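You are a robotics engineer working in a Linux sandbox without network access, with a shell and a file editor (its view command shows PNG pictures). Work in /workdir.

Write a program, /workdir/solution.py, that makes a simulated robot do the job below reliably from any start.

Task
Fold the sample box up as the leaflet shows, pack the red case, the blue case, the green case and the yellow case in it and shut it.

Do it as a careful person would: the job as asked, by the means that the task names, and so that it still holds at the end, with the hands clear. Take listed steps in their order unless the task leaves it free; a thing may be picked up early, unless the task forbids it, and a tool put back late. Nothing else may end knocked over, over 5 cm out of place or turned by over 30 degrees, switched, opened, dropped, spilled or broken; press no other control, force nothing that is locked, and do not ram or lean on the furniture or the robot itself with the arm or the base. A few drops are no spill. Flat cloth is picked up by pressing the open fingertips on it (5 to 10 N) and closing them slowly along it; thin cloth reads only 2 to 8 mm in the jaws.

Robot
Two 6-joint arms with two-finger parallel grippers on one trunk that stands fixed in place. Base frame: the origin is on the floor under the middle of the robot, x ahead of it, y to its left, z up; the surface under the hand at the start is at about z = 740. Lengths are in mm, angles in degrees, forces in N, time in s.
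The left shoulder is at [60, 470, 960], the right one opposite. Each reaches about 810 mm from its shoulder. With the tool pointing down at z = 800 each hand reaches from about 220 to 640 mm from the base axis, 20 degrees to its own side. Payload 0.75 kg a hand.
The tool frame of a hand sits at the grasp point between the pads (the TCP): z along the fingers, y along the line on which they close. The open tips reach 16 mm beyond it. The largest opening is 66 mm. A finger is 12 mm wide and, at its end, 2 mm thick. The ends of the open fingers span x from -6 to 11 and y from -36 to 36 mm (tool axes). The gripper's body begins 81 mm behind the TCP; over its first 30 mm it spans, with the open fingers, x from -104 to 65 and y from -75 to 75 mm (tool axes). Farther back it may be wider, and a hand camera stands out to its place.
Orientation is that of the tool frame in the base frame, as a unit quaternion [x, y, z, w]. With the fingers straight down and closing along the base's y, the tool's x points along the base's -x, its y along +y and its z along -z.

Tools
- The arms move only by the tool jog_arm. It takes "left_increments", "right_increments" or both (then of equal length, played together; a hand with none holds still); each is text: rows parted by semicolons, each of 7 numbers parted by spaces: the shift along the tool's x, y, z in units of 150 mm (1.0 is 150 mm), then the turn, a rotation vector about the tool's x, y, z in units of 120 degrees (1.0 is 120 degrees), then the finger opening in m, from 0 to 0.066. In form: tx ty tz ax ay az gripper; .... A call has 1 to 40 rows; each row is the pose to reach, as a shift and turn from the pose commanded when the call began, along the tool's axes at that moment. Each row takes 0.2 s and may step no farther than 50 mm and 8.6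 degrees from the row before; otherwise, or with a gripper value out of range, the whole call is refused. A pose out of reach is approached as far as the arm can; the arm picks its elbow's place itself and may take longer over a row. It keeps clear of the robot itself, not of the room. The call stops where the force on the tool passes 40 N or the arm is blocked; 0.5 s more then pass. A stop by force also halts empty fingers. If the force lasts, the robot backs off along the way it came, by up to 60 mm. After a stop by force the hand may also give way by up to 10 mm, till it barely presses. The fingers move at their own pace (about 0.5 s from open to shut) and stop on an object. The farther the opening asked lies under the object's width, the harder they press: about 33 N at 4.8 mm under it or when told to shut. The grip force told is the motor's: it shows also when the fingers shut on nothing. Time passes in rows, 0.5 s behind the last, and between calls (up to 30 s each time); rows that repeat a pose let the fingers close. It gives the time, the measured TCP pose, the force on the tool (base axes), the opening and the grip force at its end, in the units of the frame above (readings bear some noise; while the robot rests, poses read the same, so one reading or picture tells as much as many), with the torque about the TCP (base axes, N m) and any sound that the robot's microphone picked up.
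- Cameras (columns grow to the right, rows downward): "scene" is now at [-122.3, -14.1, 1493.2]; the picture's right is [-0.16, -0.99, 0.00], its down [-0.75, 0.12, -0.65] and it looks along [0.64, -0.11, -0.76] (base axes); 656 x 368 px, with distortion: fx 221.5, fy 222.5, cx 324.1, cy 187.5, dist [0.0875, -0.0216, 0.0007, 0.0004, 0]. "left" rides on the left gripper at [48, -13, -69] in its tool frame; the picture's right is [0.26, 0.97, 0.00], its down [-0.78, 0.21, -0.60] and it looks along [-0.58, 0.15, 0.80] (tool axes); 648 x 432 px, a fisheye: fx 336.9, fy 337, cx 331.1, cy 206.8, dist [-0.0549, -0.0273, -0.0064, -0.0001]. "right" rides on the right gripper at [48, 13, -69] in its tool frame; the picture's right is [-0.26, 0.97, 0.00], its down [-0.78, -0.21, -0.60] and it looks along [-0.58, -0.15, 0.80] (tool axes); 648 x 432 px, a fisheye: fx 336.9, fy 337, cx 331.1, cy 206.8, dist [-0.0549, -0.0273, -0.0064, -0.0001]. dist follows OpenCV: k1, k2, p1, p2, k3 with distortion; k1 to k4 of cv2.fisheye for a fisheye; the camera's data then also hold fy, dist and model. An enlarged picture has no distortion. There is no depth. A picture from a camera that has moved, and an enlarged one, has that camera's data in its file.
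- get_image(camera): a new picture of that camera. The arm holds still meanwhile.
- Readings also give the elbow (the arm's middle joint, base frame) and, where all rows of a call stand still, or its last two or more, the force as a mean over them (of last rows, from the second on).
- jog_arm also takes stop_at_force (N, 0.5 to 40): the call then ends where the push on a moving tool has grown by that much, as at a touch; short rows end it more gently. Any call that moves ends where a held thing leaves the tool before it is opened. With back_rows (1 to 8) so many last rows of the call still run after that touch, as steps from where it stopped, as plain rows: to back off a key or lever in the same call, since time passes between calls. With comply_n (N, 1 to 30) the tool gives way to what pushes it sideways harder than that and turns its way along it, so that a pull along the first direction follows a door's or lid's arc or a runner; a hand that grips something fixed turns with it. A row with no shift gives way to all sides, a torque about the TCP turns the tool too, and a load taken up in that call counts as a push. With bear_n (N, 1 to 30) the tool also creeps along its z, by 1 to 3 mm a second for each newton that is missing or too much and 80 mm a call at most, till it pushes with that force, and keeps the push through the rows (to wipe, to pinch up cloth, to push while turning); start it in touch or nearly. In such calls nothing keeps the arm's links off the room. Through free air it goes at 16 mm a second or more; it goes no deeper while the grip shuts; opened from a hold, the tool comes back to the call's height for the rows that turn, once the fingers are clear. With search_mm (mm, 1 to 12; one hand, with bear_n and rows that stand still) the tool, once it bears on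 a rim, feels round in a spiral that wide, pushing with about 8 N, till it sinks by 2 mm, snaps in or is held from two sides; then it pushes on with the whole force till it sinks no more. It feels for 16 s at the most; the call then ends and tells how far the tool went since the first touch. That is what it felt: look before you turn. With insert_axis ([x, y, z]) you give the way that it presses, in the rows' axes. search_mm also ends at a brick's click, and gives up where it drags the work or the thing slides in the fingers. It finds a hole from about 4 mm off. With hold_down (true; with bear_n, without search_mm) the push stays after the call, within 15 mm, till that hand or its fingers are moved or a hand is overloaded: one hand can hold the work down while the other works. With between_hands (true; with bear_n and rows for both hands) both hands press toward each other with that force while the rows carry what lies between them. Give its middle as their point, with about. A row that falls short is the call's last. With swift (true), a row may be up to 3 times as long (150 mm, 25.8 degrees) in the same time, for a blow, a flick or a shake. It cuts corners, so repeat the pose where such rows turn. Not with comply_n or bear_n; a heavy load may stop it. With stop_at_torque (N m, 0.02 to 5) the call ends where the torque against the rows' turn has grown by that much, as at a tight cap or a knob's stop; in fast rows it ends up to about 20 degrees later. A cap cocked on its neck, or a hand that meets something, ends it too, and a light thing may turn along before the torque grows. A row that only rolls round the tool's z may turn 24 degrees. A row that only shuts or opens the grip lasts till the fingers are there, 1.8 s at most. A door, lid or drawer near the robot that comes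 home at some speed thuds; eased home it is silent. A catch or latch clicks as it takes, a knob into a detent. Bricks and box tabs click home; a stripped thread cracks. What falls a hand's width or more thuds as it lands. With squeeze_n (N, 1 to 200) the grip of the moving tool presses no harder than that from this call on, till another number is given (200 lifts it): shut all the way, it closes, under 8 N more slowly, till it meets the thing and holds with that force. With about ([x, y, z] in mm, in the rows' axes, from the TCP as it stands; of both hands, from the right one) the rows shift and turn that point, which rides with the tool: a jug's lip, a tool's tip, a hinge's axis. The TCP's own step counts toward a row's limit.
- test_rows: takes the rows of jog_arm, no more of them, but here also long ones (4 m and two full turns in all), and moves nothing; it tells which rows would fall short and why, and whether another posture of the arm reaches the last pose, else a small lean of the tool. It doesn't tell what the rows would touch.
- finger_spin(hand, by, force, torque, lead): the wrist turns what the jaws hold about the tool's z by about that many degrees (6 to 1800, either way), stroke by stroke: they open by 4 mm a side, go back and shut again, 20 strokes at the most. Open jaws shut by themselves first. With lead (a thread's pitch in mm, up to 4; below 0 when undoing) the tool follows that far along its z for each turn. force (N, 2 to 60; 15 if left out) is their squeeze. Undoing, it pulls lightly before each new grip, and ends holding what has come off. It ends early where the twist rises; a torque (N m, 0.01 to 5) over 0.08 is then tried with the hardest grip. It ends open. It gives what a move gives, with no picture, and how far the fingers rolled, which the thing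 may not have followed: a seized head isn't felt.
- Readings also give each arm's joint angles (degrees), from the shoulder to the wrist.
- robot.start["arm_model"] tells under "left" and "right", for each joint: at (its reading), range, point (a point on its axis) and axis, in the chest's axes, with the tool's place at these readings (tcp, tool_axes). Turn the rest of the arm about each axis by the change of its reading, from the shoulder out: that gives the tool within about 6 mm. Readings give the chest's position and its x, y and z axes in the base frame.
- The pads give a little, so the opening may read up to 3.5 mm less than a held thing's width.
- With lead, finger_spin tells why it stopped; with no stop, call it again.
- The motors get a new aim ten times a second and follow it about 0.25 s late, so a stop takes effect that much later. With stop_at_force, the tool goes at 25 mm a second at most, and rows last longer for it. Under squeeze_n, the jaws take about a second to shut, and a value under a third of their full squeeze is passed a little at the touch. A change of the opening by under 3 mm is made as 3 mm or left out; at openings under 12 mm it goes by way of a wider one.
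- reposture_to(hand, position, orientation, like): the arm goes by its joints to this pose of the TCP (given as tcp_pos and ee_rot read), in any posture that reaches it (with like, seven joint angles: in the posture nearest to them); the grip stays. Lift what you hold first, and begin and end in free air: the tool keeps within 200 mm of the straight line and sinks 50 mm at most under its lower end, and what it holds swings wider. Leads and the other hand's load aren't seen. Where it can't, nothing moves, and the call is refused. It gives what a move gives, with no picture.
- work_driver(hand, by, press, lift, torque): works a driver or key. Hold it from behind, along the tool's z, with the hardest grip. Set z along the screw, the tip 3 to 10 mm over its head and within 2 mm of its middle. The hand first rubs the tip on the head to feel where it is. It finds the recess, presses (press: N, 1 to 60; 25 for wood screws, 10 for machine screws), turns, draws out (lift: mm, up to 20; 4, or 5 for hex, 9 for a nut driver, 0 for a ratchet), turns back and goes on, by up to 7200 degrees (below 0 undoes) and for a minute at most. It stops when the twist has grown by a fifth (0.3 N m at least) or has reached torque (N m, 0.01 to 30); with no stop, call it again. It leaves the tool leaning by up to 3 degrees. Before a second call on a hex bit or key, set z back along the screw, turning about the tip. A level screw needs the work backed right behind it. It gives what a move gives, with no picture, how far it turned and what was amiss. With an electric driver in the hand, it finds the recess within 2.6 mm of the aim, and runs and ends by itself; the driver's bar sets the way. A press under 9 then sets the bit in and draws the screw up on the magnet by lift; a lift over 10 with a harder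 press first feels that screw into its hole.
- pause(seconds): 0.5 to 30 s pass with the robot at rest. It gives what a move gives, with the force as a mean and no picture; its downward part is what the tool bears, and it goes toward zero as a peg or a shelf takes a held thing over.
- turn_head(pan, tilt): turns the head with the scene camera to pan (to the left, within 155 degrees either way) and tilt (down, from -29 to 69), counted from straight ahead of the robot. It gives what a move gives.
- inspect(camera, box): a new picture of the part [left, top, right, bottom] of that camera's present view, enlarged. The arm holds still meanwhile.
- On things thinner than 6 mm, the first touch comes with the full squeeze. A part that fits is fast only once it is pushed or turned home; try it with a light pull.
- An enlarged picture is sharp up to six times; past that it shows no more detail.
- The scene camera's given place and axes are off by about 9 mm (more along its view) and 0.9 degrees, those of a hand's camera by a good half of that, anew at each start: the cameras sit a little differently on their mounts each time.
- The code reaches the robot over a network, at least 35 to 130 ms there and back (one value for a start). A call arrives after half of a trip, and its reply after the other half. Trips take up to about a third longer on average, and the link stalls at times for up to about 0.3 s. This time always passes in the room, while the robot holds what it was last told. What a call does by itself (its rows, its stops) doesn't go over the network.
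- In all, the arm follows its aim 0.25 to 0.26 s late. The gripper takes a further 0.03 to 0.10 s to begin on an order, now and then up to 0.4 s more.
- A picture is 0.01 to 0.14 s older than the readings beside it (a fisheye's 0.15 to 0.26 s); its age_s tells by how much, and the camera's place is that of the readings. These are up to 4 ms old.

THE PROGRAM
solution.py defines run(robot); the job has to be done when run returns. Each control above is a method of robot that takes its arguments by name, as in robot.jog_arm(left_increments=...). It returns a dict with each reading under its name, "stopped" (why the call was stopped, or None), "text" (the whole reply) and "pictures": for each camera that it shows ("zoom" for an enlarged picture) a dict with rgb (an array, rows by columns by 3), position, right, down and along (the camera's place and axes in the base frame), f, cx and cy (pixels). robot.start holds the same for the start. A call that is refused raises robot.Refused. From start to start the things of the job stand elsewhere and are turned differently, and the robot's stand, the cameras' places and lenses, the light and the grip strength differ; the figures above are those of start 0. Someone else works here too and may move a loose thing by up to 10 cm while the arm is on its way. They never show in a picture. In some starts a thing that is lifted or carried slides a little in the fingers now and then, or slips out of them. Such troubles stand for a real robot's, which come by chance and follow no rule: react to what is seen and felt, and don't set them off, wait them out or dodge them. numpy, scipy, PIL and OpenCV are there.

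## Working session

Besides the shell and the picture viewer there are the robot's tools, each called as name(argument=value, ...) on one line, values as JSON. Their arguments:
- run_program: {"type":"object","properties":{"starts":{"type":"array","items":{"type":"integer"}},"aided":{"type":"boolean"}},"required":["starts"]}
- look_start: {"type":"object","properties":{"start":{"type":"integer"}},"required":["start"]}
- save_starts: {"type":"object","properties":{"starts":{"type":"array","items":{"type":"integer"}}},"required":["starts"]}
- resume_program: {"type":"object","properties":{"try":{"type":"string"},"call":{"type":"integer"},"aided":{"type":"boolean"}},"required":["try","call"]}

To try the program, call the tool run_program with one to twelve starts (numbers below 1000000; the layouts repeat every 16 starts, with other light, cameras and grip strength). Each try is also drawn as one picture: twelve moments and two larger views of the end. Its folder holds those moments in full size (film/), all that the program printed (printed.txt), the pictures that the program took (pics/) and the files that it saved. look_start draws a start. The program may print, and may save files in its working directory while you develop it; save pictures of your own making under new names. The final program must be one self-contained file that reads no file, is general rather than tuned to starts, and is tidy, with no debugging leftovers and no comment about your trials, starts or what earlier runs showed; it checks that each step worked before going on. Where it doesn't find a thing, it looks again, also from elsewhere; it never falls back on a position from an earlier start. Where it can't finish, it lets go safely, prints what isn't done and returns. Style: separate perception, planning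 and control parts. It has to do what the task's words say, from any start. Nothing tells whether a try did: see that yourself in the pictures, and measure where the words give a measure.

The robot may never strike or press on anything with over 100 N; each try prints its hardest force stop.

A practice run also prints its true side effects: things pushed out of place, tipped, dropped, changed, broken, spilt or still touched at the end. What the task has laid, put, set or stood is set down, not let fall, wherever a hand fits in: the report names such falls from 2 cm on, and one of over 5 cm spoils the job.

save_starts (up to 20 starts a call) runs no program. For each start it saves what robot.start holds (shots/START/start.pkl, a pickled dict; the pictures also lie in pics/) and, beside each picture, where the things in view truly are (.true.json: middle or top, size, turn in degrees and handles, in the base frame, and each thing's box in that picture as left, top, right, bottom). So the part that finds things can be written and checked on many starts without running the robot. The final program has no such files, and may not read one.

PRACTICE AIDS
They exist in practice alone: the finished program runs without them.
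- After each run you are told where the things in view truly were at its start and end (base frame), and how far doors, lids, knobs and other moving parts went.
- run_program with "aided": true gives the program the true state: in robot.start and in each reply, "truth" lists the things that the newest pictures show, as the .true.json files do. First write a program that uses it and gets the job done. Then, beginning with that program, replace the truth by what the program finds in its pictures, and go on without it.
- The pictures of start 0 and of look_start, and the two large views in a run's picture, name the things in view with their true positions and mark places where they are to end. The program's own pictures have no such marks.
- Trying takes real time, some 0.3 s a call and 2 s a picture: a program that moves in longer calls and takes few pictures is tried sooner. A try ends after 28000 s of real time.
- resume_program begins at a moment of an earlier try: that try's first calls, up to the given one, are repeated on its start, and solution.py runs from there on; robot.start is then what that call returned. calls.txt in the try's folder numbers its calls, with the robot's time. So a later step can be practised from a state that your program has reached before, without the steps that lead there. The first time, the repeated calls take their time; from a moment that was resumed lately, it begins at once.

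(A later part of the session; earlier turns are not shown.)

```bash
cd /workdir; python3 build.py; wc -l src/*.py; cat dev/full.py; cat dev/harness.py
```

```text
unused: []
unknown: []
2587 lines; longest 144
    93 src/armmodel.py
   129 src/boxmodel.py
   221 src/control.py
   114 src/geom.py
    16 src/main.py
   691 src/plan.py
   637 src/skills.py
   202 src/track.py
   481 src/vision.py
    15 src/work.py
  2599 total
import sys; sys.path.insert(0,'/workdir/dev')
from harness import *
@guarded
def run(robot):
    c=dev(Job(Proxy(robot))); CELL.append(c); c.survey(); checkpoint(c,'survey'); go(c)
import sys, os, pickle, time, builtins, traceback
sys.path.insert(0,'/workdir/src')
from skills import *
np.set_printoptions(precision=1, suppress=True, linewidth=170)
OUT=open('out.txt','w')
def log(*a): builtins._print(*[round(float(v),2) if isinstance(v,(float,np.floating)) else v for v in a],file=OUT,flush=True)
if not hasattr(builtins,'_print'): builtins._print=builtins.print
builtins.print=log
TRUE={'front wall':'front','wall top':'top','inner wall':'inner','back wall':'back','lid':'lid','lid flap':'flap'}
for w,t in (('left','-'),('right','+')):
    TRUE.update({w+' side':'side'+t,w+' front ear':'front ear'+t,w+' back ear':'back ear'+t,w+' lid wing':'wing'+t})
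class Proxy:
    def __init__(s,robot,n=0): s.r=robot; s.n=n; s.start=robot.start; s.Refused=robot.Refused; s.truth={}; s.fresh={}; s.note(robot.start); s.hist=[]
    def note(s,r):
        s.fresh={}
        for t in r.get('truth',[]): s.truth[t['name']]=t; s.fresh[t['name']]=t
    def __getattr__(s,k):
        f=getattr(s.r,k)
        def g(**kw):
            s.n+=1; r=f(**kw); s.note(r); return r
        return g
    def angles(s): return {TRUE[n[11:]]:round(t['now'],1) for n,t in s.fresh.items() if n[11:] in TRUE and n.startswith('sample box')}
    def box(s):
        t=s.fresh.get('sample box'); return t and (t['centre'],t['yaw'],t['tilt'])
def checkpoint(c,name):
    r=c.robot; c.robot=c.motion.robot=None
    for p in [getattr(c,'overview',None),*c.estimate.lenses.values()]:
        if p: p['rgb']=np.zeros((*p['rgb'].shape[:2],0),'u1')
    pickle.dump((c,r.n),open(f'cp_{name}.pkl','wb')); c.robot=c.motion.robot=r
    if not name.isdigit(): log('CHECKPOINT',name,'call',r.n)
def restore(robot,path):
    c,n=pickle.load(open('/workdir/runs/'+path,'rb')); c.robot=c.motion.robot=Proxy(robot,n); CELL.append(c)
    c.estimate.__dict__.setdefault('lift',dict.fromkeys(SIDE,0.0))
    c.estimate.__dict__.setdefault('lenses',{h:robot.start['pictures'].get(h) for h in SIDE} if 'pictures' in robot.start else {})
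    c.estimate.__dict__.setdefault('offsets',np.zeros(12))
    for h in c.hands.values(): h.__dict__.setdefault('touches',0)
    for k in ('tumbled','slipped'): c.__dict__.setdefault(k,{})
    c.__dict__.setdefault('made',collections.Counter())
    return c
CELL=[]
def _expect(self,hinge,angle,spread):
    i=self.ANGLES.start+HINGES.index(hinge); self.reset(slice(i,i+1),angle,[spread])
Estimate.expect=_expect
SHOTS=[]
def shot(c,label='',cam='scene',pts=None):
    if cam=='scene': pic=c.zoom(c.corners() if pts is None else pts,8)
    else: pic=c.picture(cam)
    im=cv2.resize((255*(pic['rgb']/255)**.75).astype('u1'),(520,320),interpolation=cv2.INTER_AREA).copy(); cv2.putText(im,label,(5,18),0,.55,(255,255,0),2); SHOTS.append(im)
    S=SHOTS[-9:]; S=S+[im*0]*(-len(S)%3)
    cv2.imwrite('sheet.png',np.vstack([np.hstack(S[i:i+3]) for i in range(0,len(S),3)])[...,::-1])
def state(c,h,label=''):
    H=c.hands[h]; B=inverse(c.estimate.box)
    log(label,h,'tip',apply(B,H.tip),'goal',apply(B@H.goal,TIP),'F',B[:3,:3]@H.felt,'w',H.width,{k:v for k,v in c.robot.angles().items() if abs(v)>.25},c.robot.box())
def guarded(f):
    def run(robot):
        try: f(robot)
        except Exception: log(traceback.format_exc())
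        if CELL: checkpoint(CELL[-1],'end')
    return run
def sync(c,label='',show=False):
    """box pose from the scene camera, hinge angles from the truth"""
    est=c.estimate
    pic=c.zoom(c.corners(),10)
    for n,t in c.robot.truth.items():
        if n[11:] in TRUE and n.startswith('sample box'): est.expect(TRUE[n[11:]],t['now'],0.05)
    est.box_may_have_moved(8,3)
    r=est.see_box('scene',pic,c.solids(),(24,16,10,6,4,3,3))
    print('sync',label,int(r[0]),r[1],est.x[est.BOX],c.robot.box(),' '.join('%s:%d'%(k.replace('front ear','fe').replace('back ear','be'),round(v)) for k,v in est.angles.items() if abs(v)>1.6))
    if show: keep(pic,label)
    return est.box
def keep(pic,label):
    im=cv2.resize((255*(pic['rgb']/255)**.75).astype('u1'),(520,320),interpolation=cv2.INTER_AREA).copy(); cv2.putText(im,label,(5,18),0,.55,(255,255,0),2); SHOTS.append(im)
    S=SHOTS[-9:]; S=S+[im*0]*(-len(S)%3)
    cv2.imwrite('sheet.png',np.vstack([np.hstack(S[i:i+3]) for i in range(0,len(S),3)])[...,::-1])
def cheat(c):
    b=c.robot.truth['sample box']; c.estimate.reset(c.estimate.BOX,(b['centre'][0]+4,b['centre'][1]+1,b['yaw']),(3,3,1))
SERVO=[]
_take=Motion.take
def take(self,reply):
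    _take(self,reply)
    for n,h in self.hands.items():
        if h.command is not None and not reply.get('stopped'): SERVO.append((n,h.command.copy(),h.read.copy(),h.felt.copy(),vec(*reply[n+'_moment']),vec(*reply[n+'_joint angles'])))
    return reply
WATCH=[]
def peek(c,names):
    c.zoom(c.corners(names),2); A=c.robot.angles()
    return {n:A.get(n) for n in names} if len(names)<2 else [A.get(n) for n in names]+[c.robot.box() and c.robot.box()[0][:2]]
def note(c,stroke,run):
    H=c.hands[stroke.hand]; C=inverse(c.estimate.box@stroke.frame)
    print('  ',stroke.hand[0],run,'tip',apply(C,H.tip),'off',apply(C,H.tip)-apply(C@H.goal,TIP),'F',C[:3,:3]@H.felt,'w',H.width,c.motion.reply[stroke.hand+'_grasp_force'],c.motion.reply.get('heard') or '',peek(c,WATCH) if WATCH else '')
DATA=[]
GROUPS=(['side+','front ear+','back ear+'],['front','top','inner'],['side-','front ear-','back ear-'],['back','lid','wing+','wing-','flap'])
def true_angles(c): return {TRUE[n[11:]]:t['now'] for n,t in c.robot.truth.items() if n[11:] in TRUE and n.startswith('sample box')}
def record(c,cam,pic,hinges,hand):
    est=c.estimate
    DATA.append(dict(cam=cam,n=c.robot.n,pic={k:v for k,v in pic.items() if k!='rgb'},hinges=hinges,hand=hand,x=est.x.copy(),cov=est.cov.copy(),solids=c.solids(),
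        angles=true_angles(c),box=c.robot.truth.get('sample box'),offsets=est.offsets.copy(),cases=dict(c.room.cases),tools={h.name:(h.read,h.width) for h in c.hands.values()}))
    pickle.dump((DATA,est.mount,c.gains),open('data.pkl','wb'))
def short(A): return ' '.join('%s:%d'%(k.replace('front ear','fe').replace('back ear','be'),round(v)) for k,v in A.items() if abs(v)>1.6)
_view=Cell.view
def view(c,name,points):
    V=_view(c,name,points); record(c,name,V.whole,*getattr(c,'asked',((),False))); return V
_init=View.__init__
def vinit(s,name,picture,*a): _init(s,name,picture,*a); s.whole=picture
View.__init__=vinit
def observe(c,*hinges,place_only=False):
    est=c.estimate; c.asked=(hinges,place_only)
    if hinges:
        for names in GROUPS: c.zoom(c.corners(names),2)
    t0=time.process_time()
    Cell.observe(c,*hinges,place_only=place_only)
    if 'sample box' not in c.robot.truth: return
    b=c.robot.truth['sample box']; t=vec(*b['centre'][:2],b['yaw'])
    if not hasattr(c,'bias'): c.bias=est.x[est.BOX]-t
    A=true_angles(c); E=est.angles; d=est.x[est.BOX]-t-c.bias
    old=getattr(c,'said',{}); ch=[k for k,v in A.items() if (abs(v-E[k])>4 and (abs(v-old.get(k,(0,0))[0])>2.5 or abs(E[k]-old.get(k,(0,0))[1])>2.5)) or k in hinges or ('front' in hinges and ('side' in k or 'front ear' in k))]
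    if hinges or not place_only or np.abs(d*(1,1,2)).max()>3:
        print('aim ' if place_only else 'sync',c.robot.n,est.x[est.BOX].round(),'err',d,('tilt %.0f'%b['tilt'])*(b['tilt']>1),' '.join('%s:%.0f/%.0f'%(k.replace('front ear','fe').replace('back ear','be'),E[k],A[k]) for k in ch)); c.said={**old,**{k:(A[k],E[k]) for k in ch}}
    if len(c.parked())==2: checkpoint(c,str(c.robot.n))
def dev(c):
    c.__class__=Job; Job.note=note; Job.observe=observe; Job.view=view
    return c
def watch(*n): WATCH[:]=n
def go(c,first=None,last=None):
    names=[n for n,_ in c.steps()]
    for name,step in c.steps()[names.index(first) if first else 0:names.index(last)+1 if last else None]:
        print('==',name,'t',c.motion.reply['time_s']); step(); checkpoint(c,name.replace(' ','_'))
def again(c,task):
    """the worker and holder of a task that the hands are at"""
    def near(strokes,way): return min(strokes,key=lambda s:sum(gap_between(c.estimate.box@way(s).tool,c.hands[s.hand].goal)))
    h=near(task.holders,lambda s:s.runs['press'][-1])
    return min((s for s in task.workers if s.hand!=h.hand),key=lambda s:min(sum(gap_between(c.estimate.box@w.tool,c.hands[s.hand].goal)) for r in s.runs.values() for w in r)),h
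def each(c,w,run,**o):
    for k in range(len(w.runs[run])): c.do(w,run,part=slice(k,k+1),**o)
def restore_any(robot,name):
    import glob
    best=[]
    start=os.getcwd(); 
    for k,p in enumerate(sorted(glob.glob(f'/workdir/runs/*/cp_{name}.pkl'),reverse=True)[:14]):
        try: c,n=pickle.load(open(p,'rb'))
        except Exception: continue
        r=c.motion.reply
        best.append((0.01*k+abs(r['time_s']-robot.start['time_s'])+sum(np.abs(np.array(r[h+'_tcp_pos'])-robot.start[h+'_tcp_pos']).sum() for h in SIDE),p[14:]))
    best.sort(); log('restored',best[:2]); return restore(robot,best[0][1])
def adopt(robot,path,call):
    """an earlier checkpoint, brought up to a later moment at which both hands are parked"""
    c=dev(restore(robot,path)); c.robot.n=call; est=c.estimate
    for h in SIDE: c.hands[h].take(robot.start); c.motion.reposture(h,park_pose(h))
    c.motion.run({h:[Way(park_pose(h),66)] for h in SIDE})
    for names in GROUPS: c.zoom(c.corners(names),2)
    c.zoom(c.corners(),2)
    for n,a in true_angles(c).items(): est.expect(n,a,0.05)
    b=c.robot.truth['sample box']; est.x[est.BOX]=vec(*b['centre'][:2],b['yaw'])+c.bias
    c.observe(); return c
```

```bash
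cd /workdir; cat src/skills.py | sed -n 1,520p
```

```text
from plan import *
import sys  # dev

# ======================================================================================
# Skills
# ======================================================================================


TABLE = block((190, 800), (-560, 560), (TABLE_Z,))


def around(xy, size):
    return block(xy[0] + vec(-size, size), xy[1] + vec(-size, size), (TABLE_Z + CASE_HEIGHT,))


class Cell:
    """The robot, and what its cameras tell."""

    def __init__(self, robot):
        self.robot = robot
        self.estimate = Estimate(robot.start)
        self.motion = Motion(robot, self.estimate)
        self.hands = self.motion.hands
        self.gains = {}
        self.room = Room(None, {})
        self.tumbled = {}       # the cases that were last seen not upright, or not on the table
        self.slipped = {}       # where a case has left the hand that has not been looked for since

    def solids(self):
        return [s for h in self.hands.values() for s in arm_solids(h.name, h.tool, h.width)]

    def picture(self, camera):
        return self.robot.get_image(camera=camera)["pictures"][camera]

    def zoom(self, points, margin=6, name="scene"):
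        """An enlarged picture that holds these points of the base frame."""
        whole = self.overview if name == "scene" else self.estimate.hand_view(name, self.hands[name].read)
        pixels = project(whole, apply(inverse(self.estimate.camera(name, whole)), points))
        size = vec(*whole["rgb"].shape[1::-1])
        low = np.clip(pixels.min(0) - margin, 0, size - 60)
        high = np.clip(pixels.max(0) + margin, low + 60, size)
        return self.robot.inspect(camera=name, box=[int(v) for v in (*low, *high)])["pictures"]["zoom"]

    def parked(self):
        return [name for name, hand in self.hands.items() if gap_between(hand.goal, park_pose(name))[0] < 1]

    def corners(self, names=PANELS):
        poses = panel_poses(self.estimate.angles)
        return np.vstack([apply(self.estimate.box @ poses[n], np.c_[PANELS[n][3], np.zeros(len(PANELS[n][3]))])
                          for n in names])

    def find_box(self):
        est = self.estimate
        self.robot.turn_head(pan=0, tilt=55)
        self.overview = self.picture("scene")
        place = find_blank(self.overview, est.camera("scene", self.overview), self.solids())
        est.reset(est.BOX, place, (30, 30, 5))
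        zoom = self.zoom(self.corners(), 10)
        fits = []
        middle = vec(0, (FLAP_END_V + INNER_END_V) / 2, 0)
        state = est.x.copy(), est.cov.copy()
        for guess in (place, vec(*apply(on_table(*place), 2 * middle)[:2], wrap(place[2] + 180))):
            est.x, est.cov = state[0].copy(), state[1].copy()
            est.reset(est.BOX, guess, (30, 30, 5))
            fits.append((est.see_box("scene", zoom, self.solids(), (20, 14, 10, 6, 4, 3, 3)), est.x, est.cov))
        print("blank", place, [int(f[0][0]) for f in fits])  # dev
        _, est.x, est.cov = max(fits, key=lambda f: f[0][0])
        self.gains["scene"] = colour_gains(zoom, est.camera("scene", zoom), est.box)
        self.first_yaw = est.x[est.BOX][2]

    def look_at_table(self):
        """Find the cases, and the first time also whatever else stands on the table."""
        picture = self.zoom(TABLE)
        camera = self.estimate.camera("scene", picture)
        clear = clear_view(picture, camera, self.solids(), 2)
        found = {colour: find_case(picture, camera, self.gains["scene"], colour, clear) for colour in CASE_SPOTS}
        self.room.cases = {colour: case for colour, case in found.items() if case is not None} | self.tumbled
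        if self.room.distances is None:
            known = [self.corners([name]) for name in PANELS]
            known += [apply(case, case_block(0, 20, 48)) for case in self.room.cases.values()]
            self.room.distances = find_obstacles(picture, camera, clear, known)

    def view(self, name, points):
        picture = self.zoom(points, 13, name)
        camera = self.estimate.camera(name, picture)
        cases = [apply(case, case_block(0, 22, 44)) for case in self.room.cases.values()]
        return View(name, picture, camera, self.gains[name], clear_view(picture, camera, self.solids() + cases, 4), points)

    def observe(self, *hinges, place_only=False):
        """Look where the box lies now and how it is folded; these hinges have been worked on."""
        est = self.estimate
        for _ in range(4):
            before = est.state
            guesses = likely_states(before, hinges[0]) if hinges else [before]
            points = np.vstack([state_corners(guess) for guess in guesses])
            fit = BoxFit([self.view(name, points) for name in ["scene"] + self.parked()], before)
            est.state = fit.place(before) if place_only else fit.solve(guesses, hinges)
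            if np.abs(est.state - before)[:3] @ (1, 1, 3) < 16:
                break
        if len(self.parked()) == 2:
            self.look_at_table()

    def see_case(self, colour, hand):
        picture = self.picture(hand)
        camera = self.estimate.camera(hand, picture)
        return find_case(picture, camera, self.gains[hand], colour, clear_view(picture, camera, self.solids(), 2),
                         self.room.cases[colour][:2, 3])

    def case_view(self, colour, name, points):
        picture = self.zoom(points, 4, name)
        camera = self.estimate.camera(name, picture)
        others = [apply(case, case_block(0, 21, 44)) for case in self.room.without([colour]).cases.values()]
        return CaseView(picture, camera, self.gains[name], colour, clear_view(picture, camera, self.solids() + others, 1))


class Hands(Cell):
    """Moves of the hands that every step is made of."""

    def room_at(self, hand, tool, opening, gap=12, cases=()):
        """By how many mm a hand at this pose is farther from the box, the cases and the room than it has to be."""
        points = hand_points(hand, tool, opening)
        return min(box_clearance(apply(inverse(self.estimate.box), points), self.estimate.angles) - gap,
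                   apply(tool, BODY_POINTS[hand])[:, 2].min() - TABLE_Z - 8,
                   self.room.clearance(np.eye(4)[None], Shadow(points - TABLE_Z * UP, lambda p: p[:, :2]))[0] - 4,
                   *(case_clearance(points, case) - 5 for case in cases))

    def travel(self, hand, tool, grip=None, height=110, pace=46, **options):
        other = next(h for h in self.hands.values() if h.name != hand)
        others = arm_points(other.name, other.tool, other.width)
        opening = max(self.hands[hand].width, grip or 0)

        def room_at(T):
            return min(self.room_at(hand, T, opening), arms_apart(others, arm_points(hand, T, opening)) - 28)
        poses = find_route(hand, self.hands[hand].goal, tool, height, room_at)
        self.motion.move(hand, Way(poses[0], pace=25), *[Way(T, grip, pace=pace) for T in poses[1:-1]],
                         Way(poses[-1], grip, pace=25), free=True, **options)

    def park(self, *hands):
        for hand in hands or sorted(SIDE, key=lambda h: -self.hands[h].tip[2]):
            if gap_between(self.hands[hand].goal, park_pose(hand))[0] > 1:
                self.travel(hand, park_pose(hand), WIDE_OPEN)

    def retreat(self):
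        """Let go and get both hands clear, wherever they were stopped."""
        for _ in range(4):
            with contextlib.suppress(Stopped):
                for hand in self.hands.values():
                    self.motion.reposture(hand.name, raised(hand.read, 8))
                for hand in self.hands.values():
                    if hand.tip[2] < TABLE_Z + 110:
                        opening = min(hand.width + 12, WIDE_OPEN)
                        self.motion.move(hand.name, Way(hand.goal, opening, rest=3), Way(hand.goal @ pose((0, 0, -45)), pace=8))
                return self.park()
        raise Failed("the hands are caught")

    def calibrate(self, hand):
        """Look at the flat blank from several sides, to learn where the hand and its camera truly are."""
        est, s = self.estimate, SIDE[hand]
        views = [((0, 20 + 40 * s, 45), 20, 0), ((0, 30 * s, 110), 10, 60), ((0, 60 + 60 * s, 120), 15, -60),
                 ((-20, 60 + 130 * s, 90), -10, 0), ((20, 60 * s, 100), 30, 0),
                 ((0, 60, 160), 10, 30), ((0, 60 + 90 * s, 150), 0, -30), ((0, 90 * s, 140), 20, 0)]
        matched = 0
        for at, lean, roll in views:
            p = apply(est.box, at)
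            p[0] = np.clip(p[0], 300, 440)
            poses = [tip_at(p, leaning(bearing(hand, p), lean + more, roll)) for more in (0, 10, 20, 30)]
            T = next((T for T in poses if joint_margin(hand, T) > 3 and self.room_at(hand, T, WIDE_OPEN) > 0), None)
            if T is None or matched == 4:
                continue
            self.travel(hand, T, WIDE_OPEN, height=90)
            picture = self.picture(hand)
            if hand in self.gains:
                matched += est.match_box(hand, picture, self.solids(), (40, 30, 20, 12, 8, 5, 3, 3) if matched < 2 else (16, 10, 6, 3, 3))
            else:
                est.see_fingers(hand, picture, self.hands[hand].width)
                self.gains[hand] = colour_gains(picture, est.camera(hand, picture), est.box)
        self.park(hand)
        if matched < 2:
            raise Failed(f"the {hand} hand's camera does not find the box")

    def survey(self):
        for hand in SIDE:
            self.motion.reposture(hand, park_pose(hand))
        self.find_box()
        self.look_at_table()
        for hand in SIDE:
            self.calibrate(hand)
        self.room.distances = None
        self.look_at_table()
        state = self.estimate.state
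        self.estimate.state = BoxFit([self.view(hand, state_corners(state)) for hand in SIDE], state).aim(state)

    def approach(self, stroke):
        way = stroke.first.seen_from(self.estimate.box)
        self.travel(stroke.hand, way.tool, way.grip)

    def aim(self, stroke):
        """Look once more where the box is, and set the hand exactly at the stroke's start."""
        self.observe(place_only=True)
        self.motion.move(stroke.hand, stroke.first.seen_from(self.estimate.box), free=True)
        self.motion.settle(stroke.hand)

    def do(self, stroke, *runs, push=0.0, **options):
        """Play runs of a stroke, with a force (base axes) on top of the planned one."""
        for run in runs:
            ways = [way.seen_from(self.estimate.box) for way in stroke.runs[run]]
            for way in ways:
                way.force += push
            self.motion.move(stroke.hand, *ways, **options)
            self.note(stroke, run)  # dev


class Handling(Hands):
    """Moving the cases and the box."""

    def packed(self):
        """The poses in the box frame of the cases that lie upright and well within it."""
        poses = {colour: inverse(self.estimate.box) @ case for colour, case in self.room.cases.items() if colour not in self.tumbled}
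        return {colour: pose(CARD * UP) @ T for colour, T in poses.items()
                if not distance_to_block(apply(T, case_block())[:, :2], vec(-74, -57), vec(74, 62)).any()}

    def look_down_on(self, xy):
        """Bring a hand's camera over a point of the table. Gives the hand, or None."""
        options = [(hand, tip_at((*xy, TABLE_Z + 95), leaning(bearing(hand, (*xy, 0)), lean, roll)))
                   for lean in (0, 15, 30, 45) for hand in sorted(SIDE, key=lambda h: -SIDE[h] * xy[1]) for roll in (0, 180, 90, -90)]
        for hand, tool in options:
            if joint_margin(hand, tool) > 4 and self.room_at(hand, tool, WIDE_OPEN) > 0:
                self.travel(hand, tool, WIDE_OPEN)
                return hand
        return None

    def search_case(self, colour):
        """Find a case whichever way up it lies: with the head's camera where it slipped and on the whole table,
        then with a hand's camera from above."""
        free = self.room.distances > 8
        places = [self.slipped.pop(colour)] if colour in self.slipped else []
        places.append(self.estimate.box[:2, 3])
        sightings = [self.case_view(colour, "scene", points).locate(free) for points in [around(xy, 160) for xy in places] + [TABLE]]
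        print("   sightings", sightings)  # dev
        xy, area = max(sightings, key=lambda sighting: sighting[1])
        for xy in [xy] * int(area > 150) + places + [vec(x, y) for x in (330, 560) for y in (-380, -130, 130, 380)]:
            from_head = self.case_view(colour, "scene", around(xy, 130))
            hand = self.look_down_on(xy)
            if hand:
                from_hand = self.case_view(colour, hand, around(xy, 75))
                self.park(hand)
                case, area = fit_case([from_head, from_hand], from_hand.locate(free)[0])
                if area > 600:
                    self.room.cases[colour] = self.tumbled[colour] = case
                    if upright(case) and case[2, 3] < TABLE_Z + 10:
                        self.tumbled.pop(colour)[2, 3] = TABLE_Z
                    return
        raise Failed(f"the {colour} case is not to be seen")

    def case_move(self, colour, case, targets):
        others = self.room.without([colour]).cases.values()

        def room_at(hand, tool, opening):
            return self.room_at(hand, tool, opening, 4, others)
        for opening in (62, 50):
            move = find_case_move(list(case_picks(case, opening, room_at)), targets(), room_at)
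            if move:
                return *move, opening
        return None

    def carry(self, colour, targets):
        """Take a case to the first of the targets() that a hand can take it to. False if there is none."""
        case = self.room.cases[colour]
        move = self.case_move(colour, case, targets)
        if move is None:
            return False
        name, pick, put, opening = move
        hand = self.hands[name]
        self.travel(name, pick @ pose((0, 0, -60)), opening)
        seen = case if self.tumbled.pop(colour, None) is not None else self.see_case(colour, name)
        if seen is not None and np.linalg.norm(seen[:2, 3] - case[:2, 3]) < 20:
            turned = wrap(heading(seen[:, 0]) - heading(case[:, 0]), 90)
            pick = pose(seen[:3, 3], rz(turned)) @ pose(-case[:3, 3]) @ pick
            self.motion.move(name, Way(pick @ pose((0, 0, -28))), free=True)
            self.motion.settle(name)
            self.motion.move(name, Way(pick, pace=8))
            self.motion.move(name, Way(pick, 0, rest=6), squeeze_n=200)
            print("   grip", colour, name, hand.width, hand.tip - apply(pick, TIP), lean_of(pick), lean_of(put))  # dev
            if abs(hand.width - CASE_WIDTH + 1) < 4:
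                self.set_down(colour, hand, put)
            self.motion.move(name, Way(hand.goal, min(hand.width + 12, WIDE_OPEN), rest=4), Way(hand.goal @ pose((0, 0, -28)), pace=8))
        self.park()
        self.observe()
        return True

    def set_down(self, colour, hand, put):
        try:
            self.travel(hand.name, raised(put, 62), height=70, pace=30, carrying=True)
            self.motion.move(hand.name, Way(raised(put, 24), pace=12), free=True, carrying=True)
            self.motion.settle(hand.name, carrying=True)
            self.motion.move(hand.name, Way(put, force=(0, 0, -3), pace=5, rest=1), carrying=True)
            print("   put", hand.width, hand.tip - apply(put, TIP), hand.felt)  # dev
        except Stopped:
            self.slipped[colour] = hand.tip[:2]
            raise

    def set_aside(self, colour, taken=np.zeros((0, 2))):
        """Put a case down within easy reach, out of the way of the box and of the taken points. One that
        is not upright is turned as far toward that as one grip allows. False if no hand can take it."""
        places = spare_places(colour, self.estimate.box, np.vstack([taken, self.corners()[:, :2]]), self.room)

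        def on_edge():
            edges = (place @ resting_case(90) for place in places[:12])
            return (edge for edge in edges if self.case_move(colour, edge, lambda: places))
        ways = [lambda: places, on_edge, lambda: [place @ resting_case(180) for place in places]]
        return any(self.carry(colour, targets) for targets in ways[:1 if upright(self.room.cases[colour]) else 3])

    def slide_box(self, target):
        """Press on the card and slide it."""
        est = self.estimate
        ends = np.array([est.box, target])
        choices = (task.choice(ends, self.room, 2) for task in slide_tasks(est.angles, self.packed().values()))
        strokes = [stroke for stroke in next(filter(None, choices), ()) if stroke]
        if not strokes:
            raise Failed("no hand can slide the box")
        for stroke in strokes:
            self.approach(stroke)
            self.aim(stroke)
            self.do(stroke, "press")
        start, presses = est.box, {stroke.hand: stroke.runs["press"][0] for stroke in strokes}
        held = {name: apply(inverse(start), self.hands[name].tip) for name in presses}
        leads = {name: np.zeros(3) for name in presses}
        for _ in range(4):
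            short = {name: (apply(target, held[name]) - self.hands[name].tip) * (1, 1, 0) for name in presses}
            if max(np.linalg.norm(v) for v in short.values()) < 3:
                break
            for name, v in short.items():
                leads[name] += v if leads[name].any() else 4 * unit(v)
            self.motion.run({name: [Way(pose(leads[name]) @ target @ way.tool, force=way.force, pace=12)]
                             for name, way in presses.items()})
        tips = [self.hands[name].tip for name in presses]
        marks = list(held.values())
        yaw = heading(tips[1] - tips[0]) - heading(marks[1] - marks[0]) if len(tips) > 1 else heading(start[:, 0])
        est.x[est.BOX] = (*(tips[0] - rz(yaw) @ marks[0])[:2], wrap(yaw))
        print("   slid to", est.x[est.BOX], "for", target[:2, 3], heading(target[:, 0]), len(tips), "hands")  # dev
        self.motion.run({name: [Way(est.box @ way.tool, force=(0, 0, -4)), Way(raised(est.box @ way.tool, 15), pace=5)]
                         for name, way in presses.items()})
        self.park()
        self.observe()

    def arrange(self, task, *later):
        """The worker and the holder for a task. If need be, cases are put out of the way, and the box is
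        moved to where the hands reach it, for the later tasks too."""
        for _ in range(20):
            box, angles, room = self.estimate.box, self.estimate.angles, self.room.without(self.packed())
            chosen = task.choice(box[None], room, 4)
            if chosen:
                taken = room.placed(box[None], chosen[0].shadow.low)[0]
                blockers = room.near(taken, 12)
            else:
                target = find_place(task, later, box, angles, room, self.first_yaw)
                way = np.vstack([slide_between(box, [target], f) for f in np.linspace(0.2, 1, 9)])
                rims = room.placed(way, blank_shadow(angles).low)
                taken = np.vstack(rims)
                blockers = room.near(taken, 8) + room.near(rims[-1], 20)
            if self.slipped:
                self.search_case(next(iter(self.slipped)))
            elif blockers:
                if not self.set_aside(blockers[0], taken):
                    raise Failed(f"no hand can take the {blockers[0]} case out of the way")
            elif chosen:
                return chosen
            else:
                self.slide_box(target)
        raise Failed("the box would not go to where the hands reach it")


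class Job(Handling):
    """The steps of the leaflet. Each is tried until the pictures show it done."""

    def until(self, what, done, step, tries, hinges=()):
        self.made = collections.Counter()       # the strokes of each kind that this step has taken
        for _ in range(tries):
            if done():
                return
            try:
                step()
                self.park()
            except Stopped:
                print("   STOP", sys.exc_info()[1])  # dev
                self.retreat()
            self.observe(*hinges)
        if not done():
            raise Failed(what)

    def angle(self, hinge):
        return self.estimate.angles[hinge]

    def crack(self, hinge, *later):
        """Start a flap that lies flat. The finger has met its edge once it has pushed the box along a little."""
        stroke, _ = self.arrange(crack_task(hinge), *later)
        est, hand = self.estimate, self.hands[stroke.hand]
        outward = (est.box @ stroke.frame)[:3, 0]
        self.approach(stroke)
        self.aim(stroke)
        self.do(stroke, "touch")
        for pull in np.arange(2, 12, 1.5):
            self.do(stroke, "draw", push=-pull * outward)
            short = stroke.miss("draw", inverse(est.box) @ hand.tool)[0]
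            if short < 0.5:
                break
        est.x[est.BOX] += min(short - 3, 0) * outward
        self.do(stroke, "press")
        hand.feel_table()
        push = np.clip(hand.felt[2] - 28, -9, 4) * UP
        self.do(stroke, "lift", push=push - 5 * outward, squeeze_n=(17, 24)[self.made["crack"] % 2])
        self.made["crack"] += 1
        self.do(stroke, "tilt", push=push, squeeze_n=10)
        self.do(stroke, "leave")

    def hold(self, holder):
        self.approach(holder)
        self.aim(holder)
        if "pinch" in holder.runs:
            self.do(holder, "reach")
            self.do(holder, "pinch", squeeze_n=15)
        self.do(holder, "press")
        if apply(holder.runs["press"][-1].tool, TIP)[2] < 10 and "pinch" not in holder.runs:
            self.hands[holder.hand].feel_table()

    def release(self, worker, holder):
        self.do(worker, "leave")
        self.park(worker.hand)
        self.do(holder, "leave")

    def fold(self, task, *later):
        """Fold a part beyond its place and keep it there a while, so that the crease sets."""
        worker, holder = self.arrange(task, *later)
        self.hold(holder)
        self.approach(worker)
        self.aim(worker)
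        self.do(worker, *(run for run in ("fold", "press") if run in worker.runs))
        self.motion.pause(6)
        self.made["fold"] += 1
        self.release(worker, holder)

    def fold_flap(self, hinge, *later):
        def step():
            if self.angle(hinge) < 11:
                self.crack(hinge, sweep_task(hinge, self.estimate.angles), *later)
            else:
                self.fold(sweep_task(hinge, self.estimate.angles), *later)

        def up():
            return self.angle(hinge) > FLAPS[hinge].enough - np.clip(self.made["fold"] - 2, 0, 5)
        self.until(f"the {hinge} is not up", up, step, 24, [hinge])

    def fold_ear(self, ear, *later):
        self.until(f"the {ear} is not in", lambda: self.angle(ear) > (70 if "front" in ear else 86),
                   lambda: self.fold(ear_task(ear, self.estimate.angles), *later), 4, [ear])

    def stand_front(self):
        sprung = [round(self.angle(hinge)) for hinge in ("front", "top", "inner")]
        worker, holder = self.arrange(roll_task(*sprung) if sprung[0] > 20 else roll_task())
        self.hold(holder)
        self.approach(worker)
        self.aim(worker)
        self.do(worker, "stand", squeeze_n=200)
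        return worker, holder

    def crease_top(self):
        worker, holder = self.stand_front()
        self.do(worker, "crease")
        self.motion.pause(3)
        self.do(worker, "back")
        self.park(worker.hand)
        self.do(holder, "leave")

    def square_side(self, side):
        """A side that leans out lifts its ear into the way of the inner wall."""
        stroke, _ = self.arrange(Task(square_strokes(side)), roll_task())
        self.approach(stroke)
        self.aim(stroke)
        self.do(stroke, "pinch", "leave", squeeze_n=200)
        self.park()
        self.observe(side)

    def roll_front(self):
        for side in ("side+", "side-"):
            if self.angle(side) < 83:
                self.square_side(side)
        worker, holder = self.stand_front()
        hand = self.hands[worker.hand]
        self.motion.clicks, self.pressed = 0, False
        self.do(worker, "roll")
        if worker.miss("roll", inverse(self.estimate.box) @ hand.tool)[2] > 12:
            print("   roll stuck")  # dev
            self.do(worker, "back")
            self.park(worker.hand)
            self.do(holder, "leave")
            return
        self.do(worker, "swing")
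        self.lock_tabs(worker)
        self.release(worker, holder)

    def lock_tabs(self, stroke):
        self.do(stroke, "pinch", squeeze_n=200)
        for _ in range(2):
            if self.hands[stroke.hand].width > 10.5:
                self.do(stroke, "again")
        self.do(stroke, "drag", squeeze_n=10)
        for _ in range(2):
            if not self.motion.clicks:
                self.do(stroke, "rock", squeeze_n=200)

    def pinch_front(self):
        stroke, _ = self.arrange(Task(pinch_strokes()))
        self.approach(stroke)
        self.aim(stroke)
        self.do(stroke, "reach")
        self.lock_tabs(stroke)
        self.do(stroke, "leave")
        self.pressed = False

    def press_ridge(self):
```

```bash
cd /workdir; sed -n 520,640p src/skills.py; cat src/main.py; cat src/head.txt
```

```text
    def press_ridge(self):
        stroke, _ = self.arrange(Task(ridge_strokes()))
        self.approach(stroke)
        self.aim(stroke)
        self.do(stroke, "press", "leave")
        self.seated, self.pressed = self.motion.clicks > 0, True

    def fold_front(self):
        def rolled():
            return self.angle("front") > 80 and self.angle("top") + self.angle("inner") > 165

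        def step():
            if rolled():
                self.pinch_front() if self.pressed else self.press_ridge()
            elif self.angle("front") + self.angle("top") + self.angle("inner") < 8:
                self.crack("top", roll_task())
            elif self.angle("top") + self.angle("inner") < 48:
                self.crease_top()
            else:
                self.roll_front()
        self.seated = self.pressed = False
        self.until("the front wall is not locked", lambda: rolled() and self.seated, step, 20, ["front", "top", "inner"])

    def pack(self, colour, *later):
        def in_place():
            case = self.packed().get(colour)
            return case is not None and colour not in self.slipped and (self.made["no grip"] or any(
                np.abs(apply(inverse(packed_pose(spot)) @ case, case_block())[:, :2]).max() < 30 for spot in CASE_SPOTS))

        def step():
            if colour in self.slipped or colour not in self.room.cases:
                self.search_case(colour)
            if in_place():
                return
            if colour not in self.tumbled:
                side = "left" if (inverse(self.estimate.box) @ self.room.cases[colour])[1, 3] > 0 else "right"
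                self.arrange(Task(put_strokes(colour, side)), *later)
            if colour in self.room.cases and not (self.carry(colour, lambda: free_spots(colour, self.estimate.box, self.room))
                                                  or self.set_aside(colour)):
                self.made["no grip"] += 1
        self.until(f"the {colour} case is not packed", in_place, step, 10)

    def raise_back(self):
        """Lift the lid by its flap so that a finger gets under it, and stand the back wall up with it."""
        angles = self.estimate.angles
        clear = keeps_off([{**angles, "back": back} for back in (60, 96)], self.packed().values())
        holders = list(hold_strokes([(0, -30), (0, -10)]))
        scoop = Task(back_strokes(max(angles["back"], 4)), holders, clear)
        if angles["back"] < 3.5:
            worker, holder = self.arrange(Task(lift_strokes(angles["flap"], 40), holders, clear), scoop, lid_task())
            self.hold(holder)
            self.approach(worker)
            self.aim(worker)
            self.do(worker, "pinch", "lift", squeeze_n=200)
        else:
            worker, holder = self.arrange(scoop, lid_task())
            self.hold(holder)
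            self.approach(worker)
            self.aim(worker)
            self.do(worker, "fold")
            self.motion.pause(5)
        self.release(worker, holder)

    def lower_lid(self, hand):
        """Bring the lid to where the edge of its flap is just above the front wall."""
        for _ in range(5):
            self.observe("back", "lid")
            short = 71 - (self.angle("back") + self.angle("lid") - 90)
            print("   lid short", short)  # dev
            if abs(short) < 1.3:
                return
            self.motion.move(hand.name, Way(raised(hand.goal, -np.clip(1.3 * short, -6, 6)), force=hand.force, pace=2))

    def close_lid(self):
        worker, holder = self.arrange(lid_task())
        lid, pusher = self.hands[worker.hand], self.hands[holder.hand]
        self.hold(holder)
        self.approach(worker)
        self.aim(worker)
        self.do(worker, "fold")
        self.do(holder, "off")
        self.do(worker, "low")
        self.lower_lid(lid)
        self.do(holder, "brace")
        height = lid.tip[2]
        for k in range(8):
            self.motion.move(lid.name, Way(raised(lid.goal, -4), force=(0, 0, -3), pace=2))
            self.note(worker, "tuck")  # dev
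            if height - lid.tip[2] > 12:
                break
            if k >= 3:
                self.motion.move(pusher.name, Way(raised(pusher.goal, 5), force=pusher.force, pace=2))
        self.do(holder, "leave")
        for force in range(3, 16, 2):
            self.do(worker, "press", push=-force * UP)
            if worker.miss("press", inverse(self.estimate.box) @ lid.tool)[2] < 0:
                break
        self.motion.pause(5)
        self.do(worker, "leave")

    def shut_lid(self):
        def shut():
            return self.angle("back") > 82 and self.angle("back") + self.angle("lid") > 176
        self.until("the lid is not shut", shut, lambda: self.raise_back() if self.angle("back") < 25 else self.close_lid(),
                   7, ["back", "lid", "flap"])

    def steps(self):
        sides = [crack_task("side-"), crack_task("side+")]
        front = [crack_task("top"), roll_task()]
        lid = [crack_task("wing-"), crack_task("wing+"), crack_task("flap"), lid_task()]
        return ([("side+", lambda: self.fold_flap("side+", sides[0], *front)),
                 ("side-", lambda: self.fold_flap("side-", *front))]
                + [(ear, lambda ear=ear: self.fold_ear(ear, *front)) for ear in ("back ear+", "back ear-", "front ear+", "front ear-")]
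                + [("front", self.fold_front)]
                + [(colour, lambda colour=colour: self.pack(colour, *lid)) for colour in CASE_SPOTS]
                + [("checking the cases", lambda: [self.pack(colour, *lid) for colour in CASE_SPOTS])]
                + [(hinge, lambda k=k, hinge=hinge: self.fold_flap(hinge, *lid[k + 1:])) for k, hinge in enumerate(("wing-", "wing+", "flap"))]
                + [("lid", self.shut_lid)])
from skills import *


def run(robot):
    job = Job(robot)
    todo = [("looking round", job.survey)] + job.steps()
    try:
        while todo:
            todo[0][1]()
            todo.pop(0)
    except (Failed, robot.Refused) as reason:
        print(f"Stopped: {reason}. Not done: {', '.join(name for name, _ in todo)}.")
        try:
            job.retreat()
        except (Failed, robot.Refused):
            print("The hands could not be taken clear.")
"""Folds the sample box as its leaflet shows, packs the four cases in it and shuts it.

The file goes from models (geometry, arms, box) over perception, control and planning to the skills that join them.
The arms' and cameras' errors are learnt from the flat blank first. From then on the place and the hinge angles of
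the box are fitted to pictures after every stroke, and each step is repeated until they show it done.
"""
```

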